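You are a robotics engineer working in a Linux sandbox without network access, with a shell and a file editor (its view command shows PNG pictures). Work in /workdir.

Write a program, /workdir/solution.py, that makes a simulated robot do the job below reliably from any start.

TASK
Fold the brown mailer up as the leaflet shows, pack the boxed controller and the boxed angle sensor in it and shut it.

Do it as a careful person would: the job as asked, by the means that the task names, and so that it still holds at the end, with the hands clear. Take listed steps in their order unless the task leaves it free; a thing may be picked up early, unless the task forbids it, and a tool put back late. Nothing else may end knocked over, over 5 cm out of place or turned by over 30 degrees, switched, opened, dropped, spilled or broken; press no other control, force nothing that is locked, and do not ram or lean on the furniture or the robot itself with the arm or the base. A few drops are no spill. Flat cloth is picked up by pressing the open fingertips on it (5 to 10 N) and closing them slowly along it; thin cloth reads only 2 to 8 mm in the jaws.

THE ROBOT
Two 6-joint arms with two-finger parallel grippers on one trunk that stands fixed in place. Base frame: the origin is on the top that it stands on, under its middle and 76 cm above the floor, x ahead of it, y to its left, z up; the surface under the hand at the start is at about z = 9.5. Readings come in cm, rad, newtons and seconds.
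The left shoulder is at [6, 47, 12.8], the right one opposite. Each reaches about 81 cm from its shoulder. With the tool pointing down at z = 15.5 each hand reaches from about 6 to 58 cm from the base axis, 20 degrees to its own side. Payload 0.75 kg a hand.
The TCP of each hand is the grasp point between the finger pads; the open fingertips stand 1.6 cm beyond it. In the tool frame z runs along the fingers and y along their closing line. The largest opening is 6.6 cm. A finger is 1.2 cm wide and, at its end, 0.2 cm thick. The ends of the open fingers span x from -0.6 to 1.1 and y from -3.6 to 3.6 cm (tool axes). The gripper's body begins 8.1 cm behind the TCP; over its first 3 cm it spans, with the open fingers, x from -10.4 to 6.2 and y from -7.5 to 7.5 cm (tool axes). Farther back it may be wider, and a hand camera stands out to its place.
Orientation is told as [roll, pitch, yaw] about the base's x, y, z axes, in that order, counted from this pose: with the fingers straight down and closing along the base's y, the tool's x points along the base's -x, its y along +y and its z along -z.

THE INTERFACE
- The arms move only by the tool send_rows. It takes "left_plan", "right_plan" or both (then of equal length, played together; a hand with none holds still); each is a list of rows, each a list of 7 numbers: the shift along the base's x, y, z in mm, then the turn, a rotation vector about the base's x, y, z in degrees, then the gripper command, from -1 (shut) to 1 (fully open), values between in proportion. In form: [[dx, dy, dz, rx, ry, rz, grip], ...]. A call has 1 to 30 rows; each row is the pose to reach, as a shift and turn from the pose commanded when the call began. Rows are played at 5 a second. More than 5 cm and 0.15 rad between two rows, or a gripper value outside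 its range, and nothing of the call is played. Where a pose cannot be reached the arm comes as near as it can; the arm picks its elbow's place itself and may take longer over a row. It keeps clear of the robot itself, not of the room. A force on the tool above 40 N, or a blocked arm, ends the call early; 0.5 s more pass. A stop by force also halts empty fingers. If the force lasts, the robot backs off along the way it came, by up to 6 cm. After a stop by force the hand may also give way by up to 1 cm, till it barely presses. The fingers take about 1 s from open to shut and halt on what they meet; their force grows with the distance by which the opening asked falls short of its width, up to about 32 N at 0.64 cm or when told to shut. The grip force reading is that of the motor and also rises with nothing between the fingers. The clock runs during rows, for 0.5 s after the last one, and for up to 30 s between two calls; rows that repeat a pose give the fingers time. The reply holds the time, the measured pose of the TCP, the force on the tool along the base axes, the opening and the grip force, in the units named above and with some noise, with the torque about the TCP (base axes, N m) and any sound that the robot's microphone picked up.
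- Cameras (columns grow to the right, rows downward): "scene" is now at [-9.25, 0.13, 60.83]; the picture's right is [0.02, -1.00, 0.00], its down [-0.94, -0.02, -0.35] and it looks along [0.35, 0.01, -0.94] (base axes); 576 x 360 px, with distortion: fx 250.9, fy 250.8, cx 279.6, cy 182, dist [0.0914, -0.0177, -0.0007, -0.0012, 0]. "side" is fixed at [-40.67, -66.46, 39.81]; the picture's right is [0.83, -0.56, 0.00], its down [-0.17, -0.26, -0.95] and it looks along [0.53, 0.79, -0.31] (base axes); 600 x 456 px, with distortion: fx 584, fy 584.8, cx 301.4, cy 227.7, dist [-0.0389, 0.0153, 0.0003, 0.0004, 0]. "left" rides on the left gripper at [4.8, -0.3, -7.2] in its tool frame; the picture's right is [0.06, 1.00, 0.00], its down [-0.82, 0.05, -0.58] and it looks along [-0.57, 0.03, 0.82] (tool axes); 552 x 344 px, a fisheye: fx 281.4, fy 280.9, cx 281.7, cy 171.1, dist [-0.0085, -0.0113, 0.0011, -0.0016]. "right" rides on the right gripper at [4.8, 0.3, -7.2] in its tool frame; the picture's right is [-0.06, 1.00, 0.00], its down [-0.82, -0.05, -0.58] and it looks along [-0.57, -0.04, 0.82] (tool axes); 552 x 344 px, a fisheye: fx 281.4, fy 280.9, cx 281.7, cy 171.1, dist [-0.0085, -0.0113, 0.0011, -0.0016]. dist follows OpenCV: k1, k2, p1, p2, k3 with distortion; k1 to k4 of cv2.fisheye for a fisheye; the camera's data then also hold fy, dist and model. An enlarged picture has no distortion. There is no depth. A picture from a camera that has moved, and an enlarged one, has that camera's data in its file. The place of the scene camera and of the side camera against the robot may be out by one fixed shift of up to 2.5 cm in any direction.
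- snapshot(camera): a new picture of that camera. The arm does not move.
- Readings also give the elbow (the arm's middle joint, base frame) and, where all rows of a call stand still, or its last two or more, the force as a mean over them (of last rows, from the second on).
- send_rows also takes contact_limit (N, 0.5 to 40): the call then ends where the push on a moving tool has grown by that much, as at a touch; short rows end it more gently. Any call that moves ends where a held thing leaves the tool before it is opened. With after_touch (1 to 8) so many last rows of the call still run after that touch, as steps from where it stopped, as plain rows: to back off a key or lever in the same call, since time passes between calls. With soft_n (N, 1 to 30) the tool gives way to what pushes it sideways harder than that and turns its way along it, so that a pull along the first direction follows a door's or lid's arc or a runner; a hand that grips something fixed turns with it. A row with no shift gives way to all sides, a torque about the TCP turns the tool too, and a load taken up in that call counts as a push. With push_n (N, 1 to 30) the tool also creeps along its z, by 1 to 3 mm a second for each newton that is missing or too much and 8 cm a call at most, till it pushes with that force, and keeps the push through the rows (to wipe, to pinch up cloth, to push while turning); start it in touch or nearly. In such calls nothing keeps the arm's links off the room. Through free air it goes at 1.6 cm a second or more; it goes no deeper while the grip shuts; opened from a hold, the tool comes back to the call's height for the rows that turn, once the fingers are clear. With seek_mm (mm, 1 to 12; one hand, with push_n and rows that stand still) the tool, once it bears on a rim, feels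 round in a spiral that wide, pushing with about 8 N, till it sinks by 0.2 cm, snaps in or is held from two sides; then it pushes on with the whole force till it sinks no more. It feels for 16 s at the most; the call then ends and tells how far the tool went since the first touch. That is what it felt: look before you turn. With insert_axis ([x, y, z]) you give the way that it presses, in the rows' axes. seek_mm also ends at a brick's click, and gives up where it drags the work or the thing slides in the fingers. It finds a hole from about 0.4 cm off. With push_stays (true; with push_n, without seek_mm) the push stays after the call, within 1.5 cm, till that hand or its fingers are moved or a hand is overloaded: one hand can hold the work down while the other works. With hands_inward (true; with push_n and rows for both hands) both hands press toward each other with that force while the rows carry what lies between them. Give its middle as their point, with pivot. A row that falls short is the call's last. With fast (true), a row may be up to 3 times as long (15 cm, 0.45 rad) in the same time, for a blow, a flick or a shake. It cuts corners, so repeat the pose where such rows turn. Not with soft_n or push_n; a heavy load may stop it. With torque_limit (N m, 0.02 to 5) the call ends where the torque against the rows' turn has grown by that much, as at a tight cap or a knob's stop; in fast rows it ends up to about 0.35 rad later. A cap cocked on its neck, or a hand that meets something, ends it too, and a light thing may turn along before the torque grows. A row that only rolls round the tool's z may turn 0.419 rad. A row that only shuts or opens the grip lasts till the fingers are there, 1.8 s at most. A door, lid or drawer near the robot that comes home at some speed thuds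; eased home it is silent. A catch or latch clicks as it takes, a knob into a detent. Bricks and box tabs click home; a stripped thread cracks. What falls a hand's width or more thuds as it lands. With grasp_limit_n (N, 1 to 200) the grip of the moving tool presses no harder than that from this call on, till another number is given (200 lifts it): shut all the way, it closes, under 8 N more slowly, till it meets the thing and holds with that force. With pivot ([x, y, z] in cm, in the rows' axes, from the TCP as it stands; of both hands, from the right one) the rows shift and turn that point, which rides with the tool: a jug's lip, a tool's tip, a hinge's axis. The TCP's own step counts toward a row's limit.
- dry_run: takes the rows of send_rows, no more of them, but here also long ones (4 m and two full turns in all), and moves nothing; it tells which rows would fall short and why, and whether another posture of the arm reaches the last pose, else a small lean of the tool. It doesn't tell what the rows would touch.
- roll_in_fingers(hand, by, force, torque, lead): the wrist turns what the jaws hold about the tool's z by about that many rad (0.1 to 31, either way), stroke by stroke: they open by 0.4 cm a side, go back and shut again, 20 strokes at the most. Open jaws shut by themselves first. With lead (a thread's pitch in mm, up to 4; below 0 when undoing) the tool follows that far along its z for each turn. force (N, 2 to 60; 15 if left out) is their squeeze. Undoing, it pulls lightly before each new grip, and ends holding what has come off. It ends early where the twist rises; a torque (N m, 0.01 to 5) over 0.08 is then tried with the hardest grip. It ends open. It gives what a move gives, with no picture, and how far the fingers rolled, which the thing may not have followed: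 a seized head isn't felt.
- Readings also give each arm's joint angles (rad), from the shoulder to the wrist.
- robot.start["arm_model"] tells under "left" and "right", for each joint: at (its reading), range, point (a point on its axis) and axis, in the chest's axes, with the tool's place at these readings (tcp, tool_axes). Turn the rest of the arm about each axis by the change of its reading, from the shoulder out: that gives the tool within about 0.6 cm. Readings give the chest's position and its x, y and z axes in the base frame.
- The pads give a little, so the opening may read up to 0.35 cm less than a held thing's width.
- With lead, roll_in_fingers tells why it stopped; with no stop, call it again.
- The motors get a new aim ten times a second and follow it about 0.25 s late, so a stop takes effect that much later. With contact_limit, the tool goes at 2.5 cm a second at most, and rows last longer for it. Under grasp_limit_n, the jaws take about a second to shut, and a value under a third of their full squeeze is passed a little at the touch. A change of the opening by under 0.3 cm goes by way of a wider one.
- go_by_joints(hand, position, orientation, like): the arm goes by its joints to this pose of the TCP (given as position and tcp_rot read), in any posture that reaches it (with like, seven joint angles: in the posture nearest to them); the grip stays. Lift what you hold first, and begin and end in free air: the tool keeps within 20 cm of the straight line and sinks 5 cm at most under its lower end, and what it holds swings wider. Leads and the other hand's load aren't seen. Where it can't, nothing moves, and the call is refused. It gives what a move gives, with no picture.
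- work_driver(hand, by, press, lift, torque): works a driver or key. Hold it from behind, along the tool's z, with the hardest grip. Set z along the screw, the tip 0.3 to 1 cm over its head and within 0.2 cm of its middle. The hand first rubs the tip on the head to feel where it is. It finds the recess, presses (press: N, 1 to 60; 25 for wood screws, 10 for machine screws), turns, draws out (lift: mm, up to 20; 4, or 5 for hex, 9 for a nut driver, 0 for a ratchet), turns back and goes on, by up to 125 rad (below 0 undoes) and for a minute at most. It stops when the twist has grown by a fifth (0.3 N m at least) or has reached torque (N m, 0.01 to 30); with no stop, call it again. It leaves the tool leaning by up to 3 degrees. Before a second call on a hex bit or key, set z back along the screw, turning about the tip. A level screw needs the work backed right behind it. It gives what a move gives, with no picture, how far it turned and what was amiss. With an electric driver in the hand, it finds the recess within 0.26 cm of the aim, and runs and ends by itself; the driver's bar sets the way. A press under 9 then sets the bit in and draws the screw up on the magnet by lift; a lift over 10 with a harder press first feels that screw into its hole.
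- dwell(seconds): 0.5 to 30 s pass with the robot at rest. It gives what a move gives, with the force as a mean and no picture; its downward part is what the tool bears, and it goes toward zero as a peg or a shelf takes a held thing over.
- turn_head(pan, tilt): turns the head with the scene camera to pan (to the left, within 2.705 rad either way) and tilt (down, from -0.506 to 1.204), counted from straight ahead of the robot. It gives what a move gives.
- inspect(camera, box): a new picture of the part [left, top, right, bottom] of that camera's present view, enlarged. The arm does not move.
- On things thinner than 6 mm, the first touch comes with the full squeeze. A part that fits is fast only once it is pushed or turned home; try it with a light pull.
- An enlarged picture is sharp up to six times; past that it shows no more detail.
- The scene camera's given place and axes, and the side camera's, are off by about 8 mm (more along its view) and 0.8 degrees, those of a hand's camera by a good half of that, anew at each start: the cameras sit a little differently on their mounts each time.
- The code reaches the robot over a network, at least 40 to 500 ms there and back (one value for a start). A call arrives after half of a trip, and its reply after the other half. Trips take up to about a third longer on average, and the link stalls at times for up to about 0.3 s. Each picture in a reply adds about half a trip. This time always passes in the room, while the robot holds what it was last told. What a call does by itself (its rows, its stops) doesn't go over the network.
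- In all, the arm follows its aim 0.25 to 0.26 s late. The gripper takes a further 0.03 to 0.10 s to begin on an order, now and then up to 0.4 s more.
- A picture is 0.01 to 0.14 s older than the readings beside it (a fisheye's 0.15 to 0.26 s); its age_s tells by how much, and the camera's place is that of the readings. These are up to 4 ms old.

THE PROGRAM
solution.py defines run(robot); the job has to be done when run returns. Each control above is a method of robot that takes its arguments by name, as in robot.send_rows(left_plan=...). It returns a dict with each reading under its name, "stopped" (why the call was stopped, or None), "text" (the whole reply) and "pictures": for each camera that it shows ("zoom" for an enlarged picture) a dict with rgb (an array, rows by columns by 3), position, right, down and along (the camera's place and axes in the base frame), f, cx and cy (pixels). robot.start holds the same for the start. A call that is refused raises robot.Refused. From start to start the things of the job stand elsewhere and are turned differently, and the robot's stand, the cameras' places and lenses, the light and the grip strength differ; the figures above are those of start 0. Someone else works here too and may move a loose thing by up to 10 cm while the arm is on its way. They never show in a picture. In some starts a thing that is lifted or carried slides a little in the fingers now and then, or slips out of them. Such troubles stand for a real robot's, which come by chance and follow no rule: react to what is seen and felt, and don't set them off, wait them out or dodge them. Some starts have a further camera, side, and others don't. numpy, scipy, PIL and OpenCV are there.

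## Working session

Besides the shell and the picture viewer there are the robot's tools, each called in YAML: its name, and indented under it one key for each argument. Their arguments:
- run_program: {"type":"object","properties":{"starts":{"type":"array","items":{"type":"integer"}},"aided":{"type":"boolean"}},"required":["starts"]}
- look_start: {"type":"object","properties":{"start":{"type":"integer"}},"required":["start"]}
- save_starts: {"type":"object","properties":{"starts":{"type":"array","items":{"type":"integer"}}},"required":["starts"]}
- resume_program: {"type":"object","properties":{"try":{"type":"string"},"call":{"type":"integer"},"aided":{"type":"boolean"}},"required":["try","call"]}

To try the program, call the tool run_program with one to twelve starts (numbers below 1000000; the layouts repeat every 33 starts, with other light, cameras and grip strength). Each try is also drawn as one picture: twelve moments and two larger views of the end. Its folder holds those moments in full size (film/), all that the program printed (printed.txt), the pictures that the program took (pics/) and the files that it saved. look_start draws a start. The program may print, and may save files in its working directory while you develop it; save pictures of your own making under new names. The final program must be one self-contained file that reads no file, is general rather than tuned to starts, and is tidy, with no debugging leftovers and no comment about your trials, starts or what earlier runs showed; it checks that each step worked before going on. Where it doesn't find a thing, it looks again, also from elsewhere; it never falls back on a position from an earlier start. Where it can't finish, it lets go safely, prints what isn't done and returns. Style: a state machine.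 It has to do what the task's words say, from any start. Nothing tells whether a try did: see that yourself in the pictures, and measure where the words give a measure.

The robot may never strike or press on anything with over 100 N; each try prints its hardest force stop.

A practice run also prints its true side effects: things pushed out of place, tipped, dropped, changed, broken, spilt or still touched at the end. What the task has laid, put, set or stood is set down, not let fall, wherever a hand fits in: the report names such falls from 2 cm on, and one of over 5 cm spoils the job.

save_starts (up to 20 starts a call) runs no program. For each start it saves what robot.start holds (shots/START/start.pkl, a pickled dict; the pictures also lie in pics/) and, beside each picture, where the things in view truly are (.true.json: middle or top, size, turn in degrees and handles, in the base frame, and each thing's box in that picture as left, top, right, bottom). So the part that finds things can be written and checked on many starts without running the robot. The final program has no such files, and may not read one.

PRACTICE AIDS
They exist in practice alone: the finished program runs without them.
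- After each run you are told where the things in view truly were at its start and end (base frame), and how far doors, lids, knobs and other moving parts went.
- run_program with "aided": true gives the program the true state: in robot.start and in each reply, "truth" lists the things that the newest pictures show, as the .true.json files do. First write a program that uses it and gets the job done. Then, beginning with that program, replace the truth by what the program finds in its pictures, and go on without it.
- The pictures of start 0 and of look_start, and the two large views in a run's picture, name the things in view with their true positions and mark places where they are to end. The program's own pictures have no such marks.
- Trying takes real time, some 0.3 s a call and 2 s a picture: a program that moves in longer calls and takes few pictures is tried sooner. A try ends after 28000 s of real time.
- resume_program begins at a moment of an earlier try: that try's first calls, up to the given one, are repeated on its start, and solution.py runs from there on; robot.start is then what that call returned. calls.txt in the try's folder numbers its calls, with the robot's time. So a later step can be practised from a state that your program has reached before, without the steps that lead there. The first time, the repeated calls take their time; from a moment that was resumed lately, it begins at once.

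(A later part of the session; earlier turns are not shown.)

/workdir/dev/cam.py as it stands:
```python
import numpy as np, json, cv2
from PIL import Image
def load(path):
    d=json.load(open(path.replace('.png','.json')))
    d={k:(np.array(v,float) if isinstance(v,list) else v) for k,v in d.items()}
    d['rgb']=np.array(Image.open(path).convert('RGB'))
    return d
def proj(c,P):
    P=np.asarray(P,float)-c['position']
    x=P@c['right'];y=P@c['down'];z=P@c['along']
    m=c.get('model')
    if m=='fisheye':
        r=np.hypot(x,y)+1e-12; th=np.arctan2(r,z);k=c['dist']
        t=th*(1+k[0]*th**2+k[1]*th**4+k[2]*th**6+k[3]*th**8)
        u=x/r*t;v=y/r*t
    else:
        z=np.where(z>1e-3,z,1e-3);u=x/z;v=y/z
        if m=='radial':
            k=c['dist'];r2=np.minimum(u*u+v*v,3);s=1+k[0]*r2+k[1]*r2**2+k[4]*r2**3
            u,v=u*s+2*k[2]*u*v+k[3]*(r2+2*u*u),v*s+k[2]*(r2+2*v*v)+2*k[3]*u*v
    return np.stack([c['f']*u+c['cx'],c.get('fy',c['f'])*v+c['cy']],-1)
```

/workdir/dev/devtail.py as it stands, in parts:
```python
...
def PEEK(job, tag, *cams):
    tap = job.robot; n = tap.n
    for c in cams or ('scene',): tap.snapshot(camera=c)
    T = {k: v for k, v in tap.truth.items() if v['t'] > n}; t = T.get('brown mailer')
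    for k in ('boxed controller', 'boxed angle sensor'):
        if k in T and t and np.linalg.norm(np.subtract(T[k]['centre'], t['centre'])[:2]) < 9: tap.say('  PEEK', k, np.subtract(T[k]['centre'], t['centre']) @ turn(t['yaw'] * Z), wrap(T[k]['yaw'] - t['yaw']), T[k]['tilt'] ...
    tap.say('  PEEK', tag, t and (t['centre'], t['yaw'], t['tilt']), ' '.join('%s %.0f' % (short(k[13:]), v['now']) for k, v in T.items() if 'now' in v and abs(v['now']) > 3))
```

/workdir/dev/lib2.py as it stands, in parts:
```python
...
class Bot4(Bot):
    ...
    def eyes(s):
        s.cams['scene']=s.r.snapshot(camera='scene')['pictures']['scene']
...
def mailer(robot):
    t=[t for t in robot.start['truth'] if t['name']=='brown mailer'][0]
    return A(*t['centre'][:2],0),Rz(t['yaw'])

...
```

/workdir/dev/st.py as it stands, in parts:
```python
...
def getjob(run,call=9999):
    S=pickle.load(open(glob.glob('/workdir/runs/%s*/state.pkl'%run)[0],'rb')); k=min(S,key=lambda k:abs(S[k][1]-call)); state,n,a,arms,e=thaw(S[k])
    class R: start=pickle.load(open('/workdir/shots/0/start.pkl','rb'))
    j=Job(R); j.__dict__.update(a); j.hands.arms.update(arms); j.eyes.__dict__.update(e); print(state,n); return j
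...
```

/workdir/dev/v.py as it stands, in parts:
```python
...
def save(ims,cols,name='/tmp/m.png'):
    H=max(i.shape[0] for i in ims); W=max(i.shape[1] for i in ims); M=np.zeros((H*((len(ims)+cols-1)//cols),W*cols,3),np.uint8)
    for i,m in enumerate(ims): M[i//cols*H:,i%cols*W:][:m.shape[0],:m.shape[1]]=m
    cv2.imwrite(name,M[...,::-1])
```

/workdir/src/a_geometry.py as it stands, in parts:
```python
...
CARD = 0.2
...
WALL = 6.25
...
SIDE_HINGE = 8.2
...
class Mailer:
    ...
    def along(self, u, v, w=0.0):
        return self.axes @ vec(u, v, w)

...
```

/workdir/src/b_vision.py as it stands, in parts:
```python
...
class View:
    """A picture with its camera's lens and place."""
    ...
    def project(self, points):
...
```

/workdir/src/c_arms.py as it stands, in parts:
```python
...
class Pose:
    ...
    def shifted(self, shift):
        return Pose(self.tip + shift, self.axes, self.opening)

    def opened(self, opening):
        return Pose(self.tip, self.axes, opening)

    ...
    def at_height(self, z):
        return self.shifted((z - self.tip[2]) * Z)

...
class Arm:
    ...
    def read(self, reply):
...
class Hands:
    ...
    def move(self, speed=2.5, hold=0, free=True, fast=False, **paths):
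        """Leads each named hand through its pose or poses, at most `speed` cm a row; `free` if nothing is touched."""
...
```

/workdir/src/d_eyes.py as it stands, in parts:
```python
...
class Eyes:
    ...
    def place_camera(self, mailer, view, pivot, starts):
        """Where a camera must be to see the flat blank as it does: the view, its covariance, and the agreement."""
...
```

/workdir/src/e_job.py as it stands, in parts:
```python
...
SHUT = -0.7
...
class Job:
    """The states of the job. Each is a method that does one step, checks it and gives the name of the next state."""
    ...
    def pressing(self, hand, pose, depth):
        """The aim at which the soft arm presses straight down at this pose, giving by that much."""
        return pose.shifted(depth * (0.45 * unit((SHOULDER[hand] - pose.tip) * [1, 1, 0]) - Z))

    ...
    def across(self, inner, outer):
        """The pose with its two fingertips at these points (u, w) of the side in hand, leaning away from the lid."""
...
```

```bash
cd /workdir && ls runs | tail -8; sed -n 296,308p src/e_job.py; grep -n "STATE roll_side" runs/062_start3/log.txt; awk '/STATE fold_ear/{f=1} f' runs/062_start3/log.txt | head -60 | cut -c1-260
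```

```text
058_start18
059_start18
060_start18
061_start6
062_start0
062_start1
062_start2
062_start3
        return vec(self.edge, 20, CARD / 2) - self.mailer.at(self.front_grip(), -6.4)

    def bring_to_edge(self):
        """Drags the blank under a fingertip until its front wall juts over the table's edge."""
        way = self.way_to_edge()
        if self.mailer.fold['front wall'] > 42:
            return 'crease_front'
        if abs(way[0]) < 1.2 * abs(sin(self.mailer.yaw)) and abs(way[1]) < 3:
            return 'raise_front'
        if not self.may_try('drag', 8):
            raise Failed('the blank does not go where it is dragged')
        axes = tool_axes(-Z, -Y)
        self.approach('left', Pose(self.mailer.at(0, 3.5, 0.1), axes, SHUT))
49:286 #123 STATE roll_side
76:398 #182 STATE roll_side
93:476 #225 STATE roll_side
110:556 #268 STATE roll_side
127:636 #311 STATE roll_side
144:715 #354 STATE roll_side
216 #94 STATE fold_ear
232 #99   ear l tip [ 3.44 14.63  1.79] err [ 0.04 -0.06 -0.01] rot [-0.13  0.16 -0.21] F [1.1 3.2 1.1] w 0.01
235 #102   look 367 0.95 at [ 9.32 16.93  0.1 ] yaw -12.7 err [ 0.32  0.03 -0.  ] -0.7 tilt 0 FW 81/80 BW 83/84 LFE 82/80 LBE -29/-29 RBE -30/-29
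235 #102 STATE fold_ear
247 #105   ear l tip [ 5.48 21.65  1.74] err [ 0.17 -0.1  -0.06] rot [ 0.07 -0.   -0.26] F [-2.  -4.1 -1.7] w 0.01
250 #108   look 366 0.94 at [ 9.32 16.84  0.1 ] yaw -12.4 err [ 0.32  0.04 -0.1 ] -0.4 tilt 0 FW 81/80 BW 78/79 LFE 82/80 LBE 78/82 RBE -29/-28
250 #108 STATE fold_ear
250 #108 STATE raise_side
270 #115   up l tip [ 5.53 16.8  13.05] err [-0.15  0.18 -0.12] rot [ 0.34  0.24 -0.12] F [-3.8 -3.8  0.1] w 6.59
270 #115   up r tip [14.07 10.19  3.75] err [0.38 0.17 1.02] rot [ 1.25 -0.14 -0.33] F [ 0.2 -1.1 15.5] w 0.13
273 #118   look 436 0.86 at [ 9.36 16.84  0.11] yaw -12.9 err [ 0.26 -0.06  0.01] -0.9 tilt 0 FW 81/80 BW 79/79 LFE 82 LBE 79 LOW 45/43 RBE -27/-21
273 #118 STATE straighten_back
284 #122   look 295 0.92 at [ 9.35 16.89  0.1 ] yaw -12.7 err [ 0.35 -0.01 -0.  ] -0.7 tilt 0 FW 81/80 BW 87/87 LFE 82 LBE 79/82 LOW 43 RBE -24/-21
286 #123 STATE roll_side
299 #129 STATE lock_side
302 #130   squeezed l tip [ 1.64 17.75  2.69] err [ 0.34  0.07 -0.23] rot [ 0.35 -0.39  0.46] F [ 2.1 -2.1 -5.6] w 0.7
303 #131   dragged l tip [ 1.6  17.98  1.88] err [ 0.2  -0.37  0.46] rot [-0.7  -0.31 -0.02] F [ 1.8 -4.5 17.6] w 0.71
311 #134   pressed l tip [ 1.7  17.43  6.69] err [0.23 0.04 0.59] rot [-0.28 -0.37  0.15] F [ 0.4  2.4 21.6] w 0.01
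312 #135   pressed l tip [ 1.69 17.42  6.67] err [0.22 0.03 0.82] rot [-0.39 -0.34  0.15] F [ 2.8  4.3 26.4] w 0.01
322 #142   look 219 0.96 at [ 9.37 17.03  0.1 ] yaw -12.7 err [0.27 0.03 0.  ] -0.7 tilt 0 FW 87 BW 85 LFE 90/89 LBE 90/89 LOW 91/90 LWT 90/71 LIW 90/107 RBE -22
322 #142 STATE lock_side
331 #146 TEXT ['stopped in row 6 (left hand): the force on the tool passed its limit at 58 N (the readings are from after the stop); the commanded pose is now the measured one']
331 #146 FAILED lock_side the move was stopped: stopped in row 6 (left hand): the force on the tool passed its limit at 58 N (the readings are from after the stop); the commanded pose is now the measured one
331 #146 STATE recover
344 #156   look 246 0.81 at [ 9.95 16.97  0.1 ] yaw -12.0 err [ 0.35  0.07 -0.  ] 0.0 tilt 0 FW 87 BW 85/85 LFE 90 LBE 90 LOW 91 LWT 90 LIW 90 RBE -22/-21
344 #156   look 297 0.88 at [ 9.95 17.    0.1 ] yaw -12.1 err [ 0.35  0.1  -0.  ] -0.1 tilt 0 FW 87 BW 85/85 LFE 90 LBE 90 LOW 52 LWT 90 LIW 81 RBE -22/-21
344 #156   look 306 0.91 at [ 9.96 16.99  0.1 ] yaw -12.1 err [ 0.36  0.09 -0.  ] -0.1 tilt 0 FW 87 BW 85/85 LFE 90 LBE 90 LOW 52 LWT 90 LIW 21 RBE -22/-21
344 #156   look 360 0.98 at [ 9.96 16.99  0.1 ] yaw -12.1 err [ 0.36  0.09 -0.  ] -0.1 tilt 0 FW 65 BW 85/85 LFE 90 LBE 90 LOW 52 LWT 90 LIW 21 RBE -22/-21
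344 #156 STATE turn_to_side
355 #159   look 250 0.92 at [ 9.97 17.    0.1 ] yaw -12.1 err [0.37 0.1  0.  ] -0.1 tilt 0 FW 65 BW 85/85 LFE 90/79 LBE 90/83 LOW 52 LWT 90/52 LIW 21/62 RBE -22
361 #161   hold l tip [11.75 10.31  3.35] err [0.15 0.04 0.31] rot [-0.34 -0.15  0.15] F [-0.6  0.   0.9] w 0.11
372 #167   look 360 0.98 at [ 9.22 16.    0.1 ] yaw -14.2 err [0.32 0.1  0.  ] -0.2 tilt 0 FW 65 BW 84/85 LFE 90 LBE 90 LOW 52 LWT 90 LIW 21 RBE -22/-21
372 #167 STATE hold_for_side
376 #170   look 331 0.99 at [ 9.23 16.    0.1 ] yaw -14.1 err [ 0.33  0.1  -0.  ] -0.1 tilt 0 FW 65/65 BW 84/85 LFE 90/79 LBE 90 LOW 52 LWT 90 LIW 21/62 RBE -21/-21
380 #172   hold r tip [13.38  8.58  3.73] err [-0.1   0.3   0.24] rot [ 0.69 -0.1   0.3 ] F [-0.4 -2.8  0.6] w 0.14
384 #174   bear r tip [13.8  10.54  3.86] err [0.21 0.28 1.  ] rot [ 1.31 -0.08  0.03] F [0.6 5.9 6. ] w 0.14
384 #175   look 288 0.97 at [ 9.23 17.23  0.1 ] yaw -12.0 err [0.33 0.03 0.  ] -0.0 tilt 0 FW 82/80 BW 83/84 LFE 90/79 LBE 90 LOW 51 LWT 90 LIW 20/62 RBE -22/-21
384 #175 STATE fold_ear
384 #175 STATE straighten_back
395 #181   look 286 0.97 at [ 9.2  17.13  0.1 ] yaw -11.8 err [0.3  0.03 0.  ] -0.8 tilt 0 FW 82/79 BW 86/87 LFE 90 LBE 90/83 LOW 50 LWT 90/52 LIW 20/62 RBE -22/-21
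398 #182 STATE roll_side
406 #187 TEXT ['stopped in row 4 (left hand): the force on the tool passed its limit at 49 N (the readings are from after the stop); the commanded pose is now the measured one']
406 #187 FAILED roll_side the move was stopped: stopped in row 4 (left hand): the force on the tool passed its limit at 49 N (the readings are from after the stop); the commanded pose is now the measured one
406 #187 STATE recover
424 #199   look 355 0.96 at [ 9.6 18.4  0.1] yaw -11.3 err [0.3 0.1 0. ] -0.3 tilt 0 FW 65 BW 85/85 LFE 90 LBE 90 LOW 51 LWT 90 LIW 13 RBE -22/-21
424 #199 STATE turn_to_side
433 #202   look 217 0.95 at [ 9.62 18.41  0.1 ] yaw -11.4 err [0.32 0.11 0.  ] -0.4 tilt 0 FW 65/65 BW 85/85 LFE 90 LBE 90/82 LOW 51 LWT 90/44 LIW 13/62 RBE -22
439 #204   hold l tip [11.37 11.76  2.99] err [ 0.05  0.06 -0.05] rot [ 0.13 -0.24  0.01] F [-1.8 -1.1  6.8] w 0.12
451 #210   look 360 0.98 at [ 8.97 15.81  0.1 ] yaw -14.3 err [0.27 0.11 0.  ] -0.3 tilt 0 FW 65 BW 84/85 LFE 90 LBE 90 LOW 51 LWT 90 LIW 13 RBE -22/-21
451 #210 STATE hold_for_side
455 #213   look 327 0.99 at [ 8.98 15.82  0.1 ] yaw -14.2 err [ 0.28  0.12 -0.  ] -0.2 tilt 0 FW 65/65 BW 84/85 LFE 90/80 LBE 90 LOW 51 LWT 90 LIW 13/62 RBE -22/-21
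459 #215   hold r tip [12.99  8.2   3.55] err [-0.22  0.11  0.06] rot [ 0.23 -0.02  0.45] F [-1.2 -4.9  0.5] w 0.13
463 #217   bear r tip [13.73 10.36  3.81] err [0.26 0.33 1.06] rot [ 1.35 -0.23  0.11] F [1.4 6.5 5.8] w 0.13
463 #218   look 286 0.97 at [ 9.24 17.    0.1 ] yaw -11.7 err [0.34 0.1  0.  ] -0.7 tilt 0 FW 82/80 BW 83/84 LFE 90/80 LBE 90 LOW 51 LWT 90 LIW 13/62 RBE -22/-21
463 #218 STATE fold_ear
463 #218 STATE straighten_back
474 #224   look 281 0.96 at [ 9.19 16.89  0.1 ] yaw -11.5 err [0.29 0.09 0.  ] -0.5 tilt 0 FW 82/80 BW 86/87 LFE 90 LBE 90/84 LOW 50 LWT 90/44 LIW 12/62 RBE -22/-21
476 #225 STATE roll_side
485 #230 TEXT ['stopped in row 4 (left hand): the force on the tool passed its limit at 48 N (the readings are from after the stop); the commanded pose is now the measured one']
485 #230 FAILED roll_side the move was stopped: stopped in row 4 (left hand): the force on the tool passed its limit at 48 N (the readings are from after the stop); the commanded pose is now the measured one
```

```bash
cd /workdir && for s in 0 1 2; do echo == $s; grep -E "squeezed|dragged l|pressed|click|lock_side" runs/062_start$s/log.txt | cut -c1-200; done; ls dev; cat dev/par.sh; cat dev/sum.py
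```

```text
== 0
68 #33   dragged l tip [ 2.34 20.45  0.21] err [ 0.1  -0.49  0.26] rot [-1.08 -0.41 -0.3 ] F [ 1.9 -5.4  5.9] w 0.0
284 #128 STATE lock_side
287 #129   squeezed l tip [ 1.51 17.85  2.69] err [ 0.33 -0.02 -0.23] rot [ 0.29 -0.22 -0.13] F [ 2.8 -1.7 -5.9] w 0.77
289 #130 TEXT ['heard: click']
289 #130   dragged l tip [ 1.42 18.    1.85] err [ 0.13 -0.54  0.43] rot [-0.85 -0.02 -0.44] F [ 1.1 -5.3 15.4] w 0.79
296 #133   pressed l tip [ 1.47 17.35  6.54] err [ 0.17 -0.07  0.44] rot [-0.21 -0.32  0.02] F [ 1.6  0.4 12.1] w 0.0
297 #134   pressed l tip [ 1.46 17.33  6.48] err [ 0.17 -0.08  0.63] rot [-0.33 -0.3  -0.08] F [ 1.2  1.4 20.4] w 0.0
298 #135 FAILED lock_side the right hand cannot reach [13.8 11.1  4. ]
313 #146 STATE lock_side
325 #150 FAILED lock_side the move was stopped: stopped in row 6 (left hand): the force on the tool passed its limit at 55 N (the readings are from after the stop); the commanded pose is now the measu
337 #160 STATE lock_side
349 #164 FAILED lock_side the move was stopped: stopped in row 6 (left hand): the force on the tool passed its limit at 46 N (the readings are from after the stop); the commanded pose is now the measu
362 #174 STATE lock_side
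374 #178 FAILED lock_side the move was stopped: stopped in row 6 (left hand): the force on the tool passed its limit at 47 N (the readings are from after the stop); the commanded pose is now the measu
386 #188 STATE lock_side
399 #192 FAILED lock_side the move was stopped: stopped in row 6 (left hand): the force on the tool passed its limit at 55 N (the readings are from after the stop); the commanded pose is now the measu
410 #202 STATE lock_side
423 #206 FAILED lock_side the move was stopped: stopped in row 6 (left hand): the force on the tool passed its limit at 61 N (the readings are from after the stop); the commanded pose is now the measu
== 1
64 #33   dragged l tip [ 1.42 24.14  0.19] err [ 0.11 -0.3   0.23] rot [-1.03 -0.15 -0.23] F [ 2.5 -2.   5.8] w 0.0
75 #42   dragged l tip [ 1.51 23.93  0.17] err [ 0.06 -0.33  0.22] rot [-0.79 -0.01 -0.12] F [ 2.  -4.4  4.8] w 0.0
290 #141 STATE lock_side
293 #142   squeezed l tip [ 1.6 17.7  2.7] err [ 0.22 -0.04 -0.22] rot [ 0.22 -0.34  0.3 ] F [ 0.9 -0.2 -4.8] w 0.72
294 #143   dragged l tip [ 1.54 17.93  2.06] err [ 0.06 -0.48  0.63] rot [-1.04 -0.16 -0.12] F [ 0.9 -2.1 21.6] w 0.72
301 #146 TEXT ['heard: click']
301 #146   pressed l tip [ 1.56 17.35  6.48] err [0.14 0.01 0.38] rot [-0.23 -0.29 -0.24] F [ 2.   1.5 12. ] w 0.0
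302 #147   pressed l tip [ 1.56 17.35  6.46] err [0.15 0.   0.61] rot [-0.37 -0.38 -0.2 ] F [ 1.7  1.8 21.8] w 0.0
425 #209 STATE lock_side
428 #210   squeezed l tip [ 3.17 14.06  2.87] err [ 0.08  0.1  -0.06] rot [ 0.2  -0.45 -0.3 ] F [ 0.7 -3.2 -0.5] w 0.68
429 #211   dragged l tip [ 3.15 14.42  1.96] err [-0.   -0.21  0.54] rot [-0.91 -0.19 -0.68] F [-0.3  4.3 18.2] w 0.72
436 #214 TEXT ['heard: click']
436 #214   pressed l tip [ 3.66 14.76  6.61] err [ 0.23 -0.19  0.51] rot [-0.8  -0.22  0.57] F [ 2.1  4.4 14.4] w 0.0
437 #215   pressed l tip [ 3.65 14.7   6.6 ] err [ 0.22 -0.24  0.75] rot [-1.17 -0.14  0.62] F [ 1.9  6.9 17.5] w 0.0
== 2
74 #33   dragged l tip [ 2.21 21.95  0.21] err [ 0.26 -0.24  0.25] rot [-0.65 -0.32 -0.25] F [ 1.9 -3.4  4.5] w 0.01
307 #129 STATE lock_side
310 #130   squeezed l tip [ 1.63 17.91  2.62] err [ 0.39  0.09 -0.3 ] rot [ 0.31 -0.62  0.13] F [ 2.3 -3.1 -6.3] w 0.69
312 #131   dragged l tip [ 1.6  18.06  1.92] err [ 0.25 -0.42  0.5 ] rot [-0.91 -0.5  -0.31] F [ 2.3 -2.9 20.1] w 0.71
319 #134 TEXT ['heard: click']
319 #134   pressed l tip [ 1.57 17.5   6.56] err [0.1  0.02 0.46] rot [-0.38 -0.27 -0.18] F [ 1.4  2.3 12.3] w 0.0
320 #135   pressed l tip [ 1.57 17.49  6.52] err [0.1  0.01 0.67] rot [-0.49 -0.24 -0.17] F [ 1.4  3.4 18.2] w 0.0
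455 #195 STATE lock_side
458 #196   squeezed l tip [ 3.21 14.12  2.72] err [ 0.14  0.14 -0.2 ] rot [ 0.21 -0.45  0.03] F [ 1.7 -3.8 -2.1] w 0.69
460 #197   dragged l tip [ 3.2  14.41  1.91] err [ 0.08 -0.25  0.5 ] rot [-1.01 -0.46 -0.6 ] F [ 0.2  5.7 19.7] w 0.72
467 #200 TEXT ['heard: click']
467 #200   pressed l tip [ 3.74 14.79  6.67] err [ 0.25 -0.15  0.57] rot [-1.11 -0.16  0.32] F [ 2.8  4.5 14.9] w 0.01
468 #201   pressed l tip [ 3.71 14.71  6.64] err [ 0.23 -0.23  0.79] rot [-1.38 -0.07  0.47] F [ 2.   6.  20.1] w 0.01
L.py
build.py
cam.py
devtail.py
e.py
ed.py
f.sh
fake.py
fr.py
geo.py
kin.py
lg.py
lib0.py
lib1.py
lib2.py
lk.py
mont.py
ortho.png
ortho.py
par.sh
sim.py
st.py
sum.py
top.py
tr.py
v.py
#!/bin/bash
# par.sh "18 15" args... : replica runs two at a time -> /tmp/oN
S=$1; shift; echo $S | tr ' ' '\n' | OMP_NUM_THREADS=1 OPENBLAS_NUM_THREADS=1 xargs -P2 -I{} sh -c "python3 /workdir/dev/sim.py {} $* > /tmp/o{} 2>&1"
for n in $S; do grep "^start\|near\|EXC\|Error" /tmp/o$n | cut -c1-330; done
"""sum.py N [N2] : one-screen summary of runs N..N2"""
import sys,glob,re
a=int(sys.argv[1]); b=int(sys.argv[2]) if len(sys.argv)>2 else 999
for d in sorted(glob.glob('/workdir/runs/*')):
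    n=int(d.split('/')[-1][:3])
    if not a<=n<=b: continue
    try: L=open(d+'/log.txt').read().splitlines()
    except FileNotFoundError: print(d,'no log'); continue
    o=[]; st=None; last=''; lo=1; bad=[]; err=0
    def g(l,k):
        m=re.search(r' %s (-?\d+)(/-?\d+)?'%k,l); return k+(m[1]+(m[2] or '') if m else '0')
    for l in L:
        w=l.split()
        if w[2]=='look':
            last=l; lo=min(lo,float(w[4]))
            m=re.search(r'err \[\s*(\S+)\s+(\S+)',l)
            if m: err=max(err,abs(float(m[1])),abs(float(m[2])))
        if w[2] in('STATE','END'):
            if st=='turn_to_back': o.append(g(last,'FW'))
            if st=='fold_back': o.append(g(last,'BW'))
            if st=='straighten_back' and 'LIW' not in last: o.append(g(last,'BW'))
            if st=='fold_tuck': o.append(g(last,'TF'))
            if st=='press_lid': o.append(g(last,'L')+g(last,'BW'))
            if st=='bring_to_edge': o.append('d')
            if st=='fold_ear': o.append('e')
            if st=='make_room': o.append('room')
            st=w[3]
        if w[2]=='squeezed': o.append('sq'+w[-1])
        if 'click' in l: o.append('clk')
        if w[2]=='true': t=re.search(r'\[\s*(\S+)\s+(\S+)\s+\S+\s*\] (\S+)',l); t='%s(%.1f,%.1f,%.0f)'%(w[3][0],float(t[1]),float(t[2]),float(t[3])); o+=[t]*([t]!=o[-1:])
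        if w[2]=='shut': o.append('s')
        if w[2] in('FAILED','EXC') or ('TEXT' in l and 'click' not in l and 'force on' not in l and st!='lean_lid'): bad.append('    %s: %s'%(st,re.sub(r'the move was stopped: stopped in|the force on the tool passed its limit|\(the readings.*','',l)[:120]))
    print(d.split('/')[-1],L[-1][:32],'minshare %.2f err %.1f'%(lo,err),' '.join(o)); print('\n'.join(bad[:7]+(['    ...%d'%len(bad)] if len(bad)>7 else []))) if bad else 0
```

```bash
cd /workdir && grep -hoE "(LOW|ROW) [0-9]+/[0-9]+ (LWT|RWT) [0-9]+/[0-9]+ (LIW|RIW) [0-9]+/[0-9]+" runs/0[3-6]*/log.txt | sed -E 's/[0-9]+\///g' | sort | uniq -c | sort -k1 -n -r | head -30; ls runs/062_start3 runs/062_start3/pics | head -30
```

```text
     55 ROW 90 RWT 95 RIW 84
     21 LOW 90 LWT 93 LIW 86
     16 LOW 90 LWT 94 LIW 85
     14 LOW 90 LWT 93 LIW 87
     10 LOW 90 LWT 96 LIW 84
     10 LOW 90 LWT 95 LIW 86
     10 LOW 90 LWT 94 LIW 86
      8 LOW 90 LWT 91 LIW 88
      5 LOW 90 LWT 92 LIW 87
      4 ROW 90 RWT 95 RIW 85
      4 LOW 90 LWT 92 LIW 88
      3 LOW 48 LWT 38 LIW 65
      2 LOW 90 LWT 95 LIW 85
      2 LOW 90 LWT 94 LIW 87
      2 LOW 48 LWT 38 LIW 67
      1 ROW 90 RWT 94 RIW 86
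      1 ROW 90 RWT 94 RIW 85
      1 LOW 90 LWT 93 LIW 88
      1 LOW 90 LWT 78 LIW 101
      1 LOW 90 LWT 71 LIW 107
      1 LOW 89 LWT 95 LIW 70
runs/062_start3:
calls.txt
film
film.png
log.txt
looks
pics
printed.txt
solution.py
state.pkl

runs/062_start3/pics:
000_left.json
000_left.png
000_right.json
000_right.png
000_scene.json
000_scene.png
000_side.json
000_side.png
007_scene.json
007_scene.png
008_zoom.json
008_zoom.png
011_left.json
011_left.png
013_left.json
013_left.png
016_left.json
016_left.png
```

```bash
cd /workdir && python3 - <<'E'
import json,glob
t=json.load(open(sorted(glob.glob('shots/3/pics/*scene.true.json')+glob.glob('shots/3/*scene.true.json'))[0]))
for x in (t if isinstance(t,list) else t['things']):
    if 'mailer' in x['name'] and ('left' in x['name'] or x['name']=='brown mailer'): print(json.dumps(x)[:420])
E
grep -n "" runs/062_start3/calls.txt | sed -n 128,148p | cut -c1-200
```

```text
{"name": "brown mailer", "centre": [2.7, 16.3, 0.1], "size": [16.4, 9.7, 0.2], "yaw": -68.0, "tilt": 0, "foot_top_z": [0.0, 0.3], "box": [148, 226, 239, 310]}
128:128 296.3 s send_rows
129:129 298.8 s send_rows
130:130 301.6 s send_rows
131:131 303.4 s send_rows
132:132 306.6 s send_rows
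133:133 308.8 s send_rows
134:134 310.6 s send_rows
135:135 311.7 s send_rows
136:136 313.1 s send_rows
137:137 316.3 s send_rows
138:138 317.5 s send_rows
139:139 318.4 s send_rows
140:140 320.9 s send_rows
141:141 322.5 s send_rows
142:142 322.8 s inspect
143:143 325.4 s send_rows
144:144 327.0 s send_rows
145:145 329.1 s send_rows
146:146 330.9 s send_rows
147:147 333.8 s send_rows
148:148 335.4 s send_rows
```

```bash
cd /workdir && cat dev/build.py; grep -l "LWT 90/78\|LIW 90/70" runs/*/log.txt; grep -h -B8 "LWT 90/78" runs/*/log.txt | cut -c1-220 | tail -12; grep -n "tab\|slot" dev/sim.py dev/fake.py | head -20
```

```text
"""build.py [final] [STOP=state] [RESUME=run] [STATE=state] [OUT=path] [X=extra file]"""
import sys,glob
def build(final=False,STOP=None,RESUME=None,STATE=None,OUT='/workdir/solution.py',X=None):
    s='\n'.join(open(f).read() for f in sorted(glob.glob('/workdir/src/*.py')))
    if final: s=''.join(l for l in s.splitlines(True) if not l.strip().startswith(('SAY(','SHOW(')))
    else: s+=open('/workdir/dev/devtail.py').read()+'STOP=%r; RESUME=%r; STATE=%r\n'%(STOP,RESUME,STATE)+(open(X).read() if X else '')
    open(OUT,'w').write(s)
if __name__=='__main__': build('final' in sys.argv,**dict(a.split('=') for a in sys.argv[1:] if '=' in a))
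runs/033_start6/log.txt
runs/040_start6/log.txt
265 #0 TEXT ['taken']
265 #141 resumed 264.9 exp
265 #141 STATE exp
269 #144   look 132 0.89 at [ 8.4  17.56  0.1 ] yaw -9.2 err [ 0.1   0.36 -0.1 ] -0.2 tilt 0 FW 90/88 BW 60/61 L 10/8 LFE 90/89 LBE 90/89 LOW 90/90 LWT 90/78 LIW 90/101
dev/sim.py:59:        xml='<mujoco><compiler angle="radian" autolimits="true"/><option timestep="0.0025" integrator="implicitfast" cone="elliptic" impratio="10" noslip_iterations="0" tolerance="1e-6"><flag multiccd="enable"/></option><default><geom solref="0.005 1" solimp="0.98 0.995 0.001"/></default><asset>%s</asset><worldbody><geom name="table" type="box" size=".5 .8 .02" pos="EDGE 0 -.02" contype="3" conaffinity="3" friction="0.45"/>%s</worldbody><actuator>%s</actuator><equality>%s</equality></mujoco>'%(''.join('<mesh name="%s" vertex="%s"/>'%(k,S(v)) for k,v in s.meshes.items()),w,act,''.join('<weld name="w%s" body1="%s" body2="floor" active="false" solref="0.006 1" torquescale="1" solimp="0.95 0.99 0.001"/><joint joint1="%sf1" joint2="%sf-1"/>'%(h,h,h,h) for h in SH))
dev/sim.py:176:        B=s.d.body('floor'); R=B.xmat.reshape(3,3); cs=sorted({'/'.join(ab(s.gn[g]) for g in G) for G,x in zip(s.d.contact.geom,s.d.contact.dist) if x<0 and 'table' not in (s.gn[G[0]],s.gn[G[1]])})
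```

```bash
cd /workdir && cat > /tmp/x1.py <<'E'
def exp(self):
    def pinch(u, w):
        return self.across((u, w), (SIDE_HINGE + 0.15, w + 0.08 * (SIDE_HINGE + 0.15 - u)))
    def P(tag): PEEK(self, tag, 'scene', 'left', 'right'); SHOW(tag, 'left')
    arm = self.hands['left']
    P('start')
    squeezed = pinch(7.7, 2.8).opened(0.55)
    path = [pinch(*point) for point in ((5.2, 1.4), (5.8, 1.5), (6.3, 1.9), (6.8, 2.4), (7.3, 2.8))]
    self.hands.move(speed=1, free=False, hold=2, left=path + [squeezed])
    P('squeezed')
    self.hands.move(speed=0.5, free=False, hold=1, left=self.pressing('left', squeezed, 1.5))
    P('dragged')
    held = arm.pose
    top = held.opened(SHUT).at_height(CARD / 2 + WALL + 0.1).shifted(self.mailer.along(0, -0.6))
    over = top.shifted(1.5 * Z)
    self.hands.move(speed=1.5, free=False, left=[held.opened(0.55)]); P('eased')
    self.hands.move(speed=1.5, free=False, left=[held.opened(1.3)]); P('1.3')
    self.hands.move(speed=1.5, free=False, left=[held.opened(3), over.opened(3)]); P('over')
    self.hands.move(hold=2, left=over)
    for depth in (0.35, 0.6):
        self.hands.move(speed=0.5, free=False, hold=1, left=top.shifted(-depth * Z))
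        P('pressed')
    return 'done'
Job.exp = exp
E
python3 dev/build.py RESUME=062_start3@129 STATE=exp X=/tmp/x1.py
```

```text
(no output)
```

resume_program:
  try: "062_start3"
  call: 129
  aided: true

```text
start 3: the program ran to its end; ended at 314 s after 32 calls; force stops 0; side effects: mailer front is still touched; mailer left roll is still touched; picture: runs/063_start3/film.png
truly, at the start (base frame, cm): brown mailer middle [2.7, 16.3, 0.1], turned -68.0 degrees; boxed controller middle [8.9, -21.3, 1.4], turned 60.0 degrees; brown mailer inside top [3.1, 16.5, 0.3], turned -68.0 degrees; boxed angle sensor middle [16.4, -25.6, 1.4], turned 60.0 degrees; red crocodile clip middle [40.9, -7.8, 20.3], turned -85.0 degrees; red battery lead middle [34.3, -5.0, 12.0]; lead battery middle [44.3, -8.1, 14.9], turned -85.0 degrees; red motor switch middle [28.8, -21.0, 11.8], turned to 12.0 degrees (shut -12.0, open 12.0); black battery lead middle [40.1, -22.7, 13.5]; black switch box middle [28.8, -21.0, 10.5], turned -90.0 degrees; grey usb plug middle [47.6, -19.5, 11.7], turned 75.0 degrees; yellow lamp wire middle [49.4, -21.8, 13.5]; loose-ended white wire middle [40.4, -27.4, 12.0]; mailer leaflet middle [48.2, 32.0, 13.3], turned -84.0 degrees; blue controller board middle [46.9, -24.5, 14.4], turned 57.0 degrees; thin red wire middle [42.2, -27.9, 11.8]
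truly, at the end (base frame, cm): brown mailer middle [9.2, 17.0, 0.1], turned -12.0 degrees; boxed controller middle [8.9, -21.3, 1.4], turned 60.0 degrees; brown mailer inside top [9.3, 17.4, 0.3], turned -12.0 degrees; boxed angle sensor middle [16.4, -25.6, 1.4], turned 60.0 degrees; brown mailer left wall top middle [1.4, 18.6, 6.5], turned to 72.8 degrees (shut 90.0, open 0.0); brown mailer right front ear middle [18.1, 10.2, 3.1], turned to 0.2 degrees (shut 90.0, open 0.0); brown mailer left inner wall middle [1.8, 18.5, 3.5], turned to 105.5 degrees (shut 90.0, open 0.0); brown mailer left front ear middle [0.9, 15.9, 3.1], turned to 89.4 degrees (shut 90.0, open 0.0); brown mailer left outer wall middle [1.2, 18.7, 3.3], turned to 89.7 degrees (shut 90.0, open 0.0); brown mailer front wall middle [8.2, 12.2, 3.2], turned to 90.5 degrees (shut 90.0, open 0.0); brown mailer left back ear middle [2.1, 21.5, 3.3], turned to 89.4 degrees (shut 90.0, open 0.0); brown mailer left lid wing middle [1.1, 24.5, 11.1], turned to 1.4 degrees (shut 90.0, open 0.0); brown mailer right outer wall middle [20.3, 14.7, 0.2], turned to 0.8 degrees (shut 90.0, open 0.0); brown mailer right wall top middle [23.7, 14.0, 0.2], turned to 0.0 degrees (shut 90.0, open 0.0); brown mailer lid middle [10.4, 22.6, 11.1], turned to 0.4 degrees (shut 90.0, open 0.0); brown mailer right back ear middle [20.1, 20.7, 3.0], turned to -20.5 degrees (shut 90.0, open 0.0)
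truly, parts that move: red motor switch turns from -12 (shut) to 12 (open) degrees: 12 at the start, 12 to 12 on the way, 12 at the end; brown mailer tuck flap turns from 90 (shut) to 0 (open) degrees: -0 at the start, -0 to 3.7 on the way, 0.7 at the end; brown mailer right lid wing turns from 90 (shut) to 0 (open) degrees: 0 at the start, 0 to 0.4 on the way, 0.3 at the end; brown mailer lid turns from 90 (shut) to 0 (open) degrees: -0 at the start, -1.3 to 9.4 on the way, 0.4 at the end; brown mailer left lid wing turns from 90 (shut) to 0 (open) degrees: 0 at the start, 0 to 1.4 on the way, 1.4 at the end; brown mailer left back ear turns from 90 (shut) to 0 (open) degrees: 0 at the start, -52.1 to 157.7 on the way, 89.4 at the end; brown mailer right inner wall turns from 90 (shut) to 0 (open) degrees: -0 at the start, -0 to -0 on the way, 0 at the end; brown mailer back wall turns from 90 (shut) to 0 (open) degrees: -0 at the start, -0 to 158.2 on the way, 85.1 at the end
```

```bash
cd /workdir && cut -c1-230 runs/063_start3/log.txt | sed -E 's/\(\[[^)]*\)//' ; ls runs/063_start3/pics | tail -30 | grep png | tr '\n' ' '
```

```text
290 #129 resumed 298.8 exp
299 #129 STATE exp
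299 #132   PEEK start  LFE 90 LIW 49 LOW 90 LWT 97 LBE 90 FW 90 BW 85 RBE -20
299 #132   start l tip [ 3.04 17.42  2.  ] err [ 0.23  0.08 -0.09] rot [-0.22 -0.08 -0.05] F [-1.3 -1.4  3.9] w 3.83
303 #136   PEEK squeezed  LFE 90 LIW 112 LOW 90 LWT 68 LBE 90 FW 91 BW 85 RBE -20
303 #136   squeezed l tip [ 1.78 17.73  2.64] err [ 0.48  0.05 -0.28] rot [ 0.29 -0.6   0.46] F [ 3.4 -1.5 -5.3] w 0.67
306 #140   PEEK dragged  LFE 90 LIW 108 LOW 90 LWT 72 LBE 90 FW 90 BW 85 RBE -20
306 #140   dragged l tip [ 1.72 17.89  1.97] err [ 0.32 -0.46  0.55] rot [-0.88 -0.48  0.33] F [ 2.3 -3.7 19.4] w 0.72
308 #144   PEEK eased  LFE 90 LIW 108 LOW 90 LWT 72 LBE 90 FW 90 BW 85 RBE -20
308 #144   eased l tip [ 1.72 17.88  2.  ] err [ 0.   -0.01  0.03] rot [ 0.02  0.05 -0.1 ] F [-3.   2.4 -3.1] w 0.72
310 #148   PEEK 1.3  LFE 89 LIW 108 LOW 90 LWT 71 LBE 89 FW 90 BW 85 RBE -20
310 #148   1.3 l tip [ 1.71 17.86  2.01] err [-0.01 -0.03  0.04] rot [ 0.02  0.05 -0.1 ] F [ 0.4 -1.2  0.8] w 1.31
314 #152   PEEK over  LFE 89 LIW 107 LOW 90 LWT 71 LBE 89 FW 90 RBE -20
314 #152   over l tip [ 1.8  17.35  7.92] err [ 0.21  0.05 -0.03] rot [ 0.17 -0.29  0.11] F [ 0.9 -0.2 -2.8] w 3.01
319 #157   PEEK pressed  LFE 89 LIW 106 LOW 90 LWT 72 LBE 89 FW 90 RBE -20
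319 #157   pressed l tip [ 1.79 17.42  6.71] err [0.2  0.11 0.61] rot [-0.16 -0.35  0.22] F [-0.2  3.8 21.3] w 0.0
321 #161   PEEK pressed  LFE 89 LIW 106 LOW 90 LWT 73 LBE 89 FW 90 RBE -20
321 #161   pressed l tip [ 1.79 17.39  6.7 ] err [0.2  0.09 0.85] rot [-0.38 -0.29  0.21] F [ 1.3  5.7 27.1] w 0.0
321 #161 END done cpu 62
175_scene.png 176_left.png 177_right.png 179_scene.png 180_left.png 181_right.png 183_scene.png 184_left.png 185_right.png 188_scene.png 189_left.png 190_right.png 192_scene.png 193_left.png 194_right.png 
```

```bash
cd /workdir && python3 - <<'E'
from PIL import Image
import glob
fs=sorted(glob.glob('runs/062_start3/pics/0[012]*_left.png'))[1:5]+['runs/063_start3/pics/'+f for f in ('176_left.png','180_left.png')]
print(fs)
im=Image.new('RGB',(1104,1032))
for i,f in enumerate(fs): im.paste(Image.open(f),(552*(i%2),344*(i//2)))
im.save('/tmp/m.png')
E
```

```text
['runs/062_start3/pics/011_left.png', 'runs/062_start3/pics/013_left.png', 'runs/062_start3/pics/016_left.png', 'runs/062_start3/pics/019_left.png', 'runs/063_start3/pics/176_left.png', 'runs/063_start3/pics/180_left.png']
```

View /tmp/m.png

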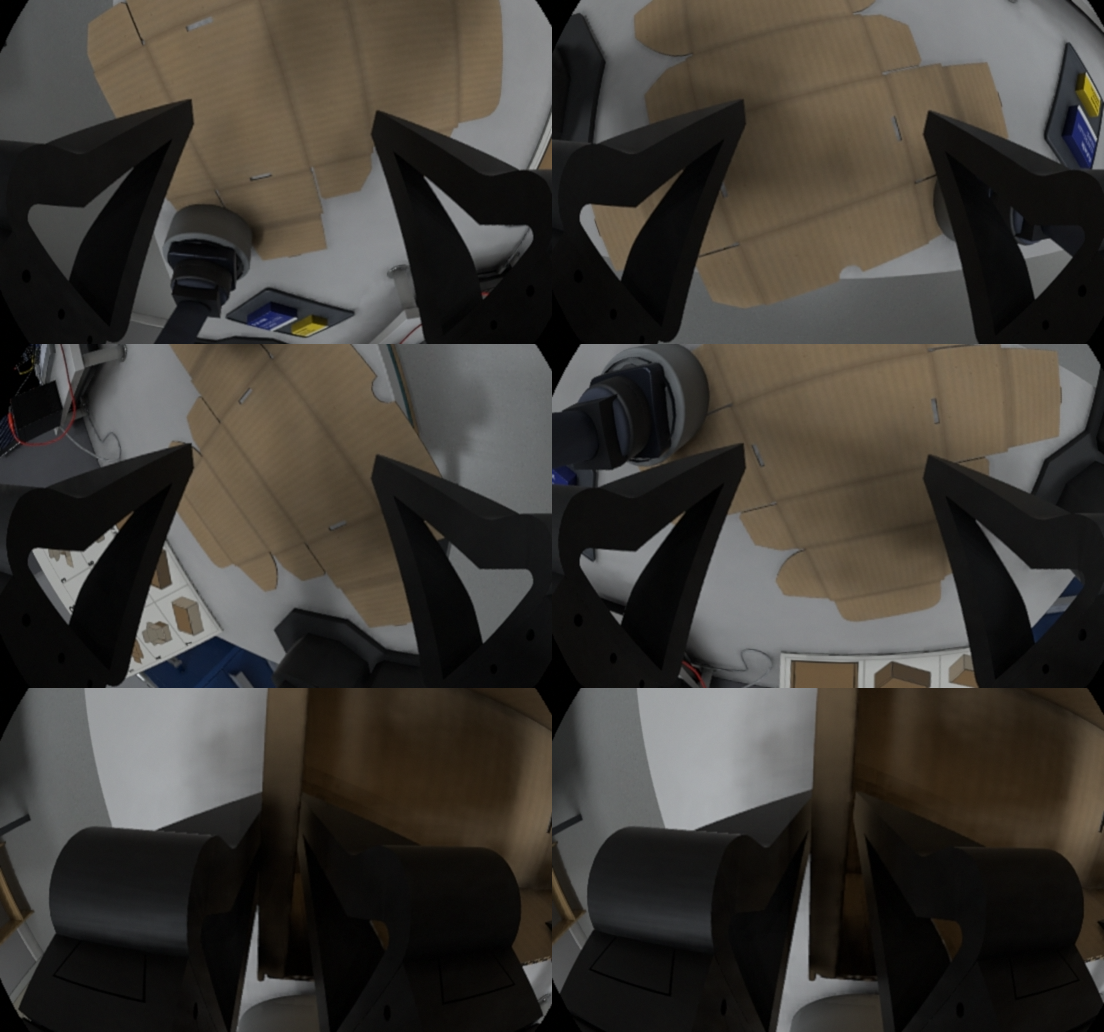

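```bash
cd /workdir && cat dev/st.py dev/lk.py | head -60; ls runs/062_start3/looks | head -50 | tr '\n' ' '
```

```text
import json,glob,pickle,sys,time
exec(''.join(open(f).read()+'\n' for f in sorted(glob.glob('/workdir/src/*.py'))))
np.set_printoptions(precision=2,suppress=True,linewidth=170); SAY=print; SHOW=lambda *a:0
def thaw(o):
    if isinstance(o,dict) and '__c' in o:
        x=object.__new__(globals()[o['__c']]); x.__dict__.update(thaw(o['d']))
        if o['__c']=='View':
            y=View(dict(position=x.position,right=x.axes[:,0],down=x.axes[:,1],along=x.axes[:,2],f=1,cx=0,cy=0,rgb=x.rgb)); x.layers=y.layers; x.logs=y.logs; x.cast=y.cast
        return x
    return {k:thaw(v) for k,v in o.items()} if isinstance(o,dict) else type(o)(thaw(v) for v in o) if isinstance(o,(list,tuple)) else o
def getjob(run,call=9999):
    S=pickle.load(open(glob.glob('/workdir/runs/%s*/state.pkl'%run)[0],'rb')); k=min(S,key=lambda k:abs(S[k][1]-call)); state,n,a,arms,e=thaw(S[k])
    class R: start=pickle.load(open('/workdir/shots/0/start.pkl','rb'))
    j=Job(R); j.__dict__.update(a); j.hands.arms.update(arms); j.eyes.__dict__.update(e); print(state,n); return j
def getlook(run,n): return thaw(pickle.load(open(glob.glob('/workdir/runs/%s*/looks/%s.pkl'%(run,n if isinstance(n,str) else '%03d'%n))[0],'rb')))
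"""lk.py DIR call [call...] [k=scale] [prior] : overlays of saved looks -> /tmp/m.png"""
import sys
exec(open('/workdir/dev/v.py').read())
def thaw(o):
    if isinstance(o,dict) and '__c' in o:
        x=object.__new__(globals()[o['__c']]); x.__dict__.update(thaw(o['d']))
        if o['__c']=='View':
            y=View(dict(position=x.position,right=x.axes[:,0],down=x.axes[:,1],along=x.axes[:,2],f=1,cx=0,cy=0,rgb=x.rgb)); x.layers=y.layers
        return x
    return {k:thaw(v) for k,v in o.items()} if isinstance(o,dict) else type(o)(thaw(v) for v in o) if isinstance(o,(list,tuple)) else o
def getlook(d,n):
    d=d if d.startswith('/') else '/tmp/sim/'+d if d.isdigit() else '/workdir/runs/'+d
    f=glob.glob(d+'/looks/%03d.pkl'%int(n))+glob.glob(d+'/looks_%03d.pkl'%int(n))+glob.glob(d+'/%03d.pkl'%int(n))
    return thaw(pickle.load(open(f[0],'rb')))
if __name__=='__main__':
    kw=dict(a.split('=') for a in sys.argv[2:] if '=' in a); ims=[]
    for n in [a for a in sys.argv[2:] if a.isdigit()]:
        L=getlook(sys.argv[1],n)
        for v in L['views']:
            k=float(kw.get('w',460))/v.size[0]
            ims.append(cv2.resize(np.ascontiguousarray(v.rgb),None,fx=k,fy=k,interpolation=cv2.INTER_AREA) if 'raw' in sys.argv else overlay(L['prior' if 'prior' in sys.argv else 'found'],v,k,text=n))
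    save(ims,min(len(ims),int(kw.get('c',2))))
026.pkl 030.pkl 036.pkl 039.pkl 043.pkl 051.pkl 056.pkl 062.pkl 074.pkl 077.pkl 086.pkl 089.pkl 094.pkl 102.pkl 108.pkl 118.pkl 122.pkl 142.pkl 156.pkl 159.pkl 167.pkl 170.pkl 175.pkl 181.pkl 199.pkl 202.pkl 210.pkl 213.pkl 218.pkl 224.pkl 242.pkl 245.pkl 253.pkl 256.pkl 261.pkl 267.pkl 285.pkl 288.pkl 296.pkl 299.pkl 304.pkl 310.pkl 328.pkl 331.pkl 339.pkl 342.pkl 347.pkl 353.pkl 
```

```bash
cd /workdir && cat > /tmp/o.py <<'E'
exec(open('/workdir/dev/st.py').read())
from PIL import Image
j=getjob('062_start3',27); blank=j.mailer
ims=[]
for f in sorted(glob.glob('runs/062_start3/pics/0[012]*_left.png'))[1:5]+sorted(glob.glob('runs/062_start3/pics/0[012]*_right.png'))[1:4]:
    d=json.load(open(f[:-3]+'json')); d['rgb']=np.array(Image.open(f).convert('RGB'))
    for k in list(d):
        if k=='fx': d['f']=d[k]
    v=View(d)
    v,cov,agree,share=j.eyes.place_camera(blank,v,v.position+20*v.axes[:,2],[a*v.axes[:,2] for a in (0,-6,6)])
    print(f,agree,share)
    row=[]
    for s in (-1,1):
        for u0 in (6.2,19.8):
            u,w=np.meshgrid(s*(u0+np.arange(0,2.4,0.02)),np.arange(-1.5,1.5,0.02))
            P=blank.origin+np.dstack([u,w,0.1+0*u])@blank.axes.T
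            im=cv2.remap(v.rgb,v.project(P).astype(np.float32),None,cv2.INTER_CUBIC)
            im[:6,::10]=255; im[:14,::50]=(255,0,0); im[:,-1]=0; row.append(im)
    ims.append(np.hstack(row))
ims.append(0*ims[0])
Image.fromarray(np.hstack([np.vstack(ims[:4]),np.vstack(ims[4:])])).save('/tmp/m.png')
E
python3 /tmp/o.py
```

```text
bring_to_edge 27
runs/062_start3/pics/011_left.png 178 0.9319371727748691
runs/062_start3/pics/013_left.png 210 0.9292035398230089
runs/062_start3/pics/016_left.png 230 0.9543568464730291
runs/062_start3/pics/019_left.png 218 0.9519650655021834
runs/062_start3/pics/024_right.png 235 0.9631147540983607
runs/062_start3/pics/027_right.png 226 0.9456066945606695Traceback (most recent call last):
  File "/tmp/o.py", line 21, in <module>
    Image.fromarray(np.hstack([np.vstack(ims[:4]),np.vstack(ims[4:])])).save('/tmp/m.png')
                    ~~~~~~~~~^^^^^^^^^^^^^^^^^^^^^^^^^^^^^^^^^^^^^^^^^
    return _nx.concatenate(arrs, 1, dtype=dtype, casting=casting)
           ~~~~~~~~~~~~~~~^^^^^^^^^^^^^^^^^^^^^^^^^^^^^^^^^^^^^^^
ValueError: all the input array dimensions except for the concatenation axis must match exactly, but along dimension 0, the array at index 0 has size 600 and the array at index 1 has size 450
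```

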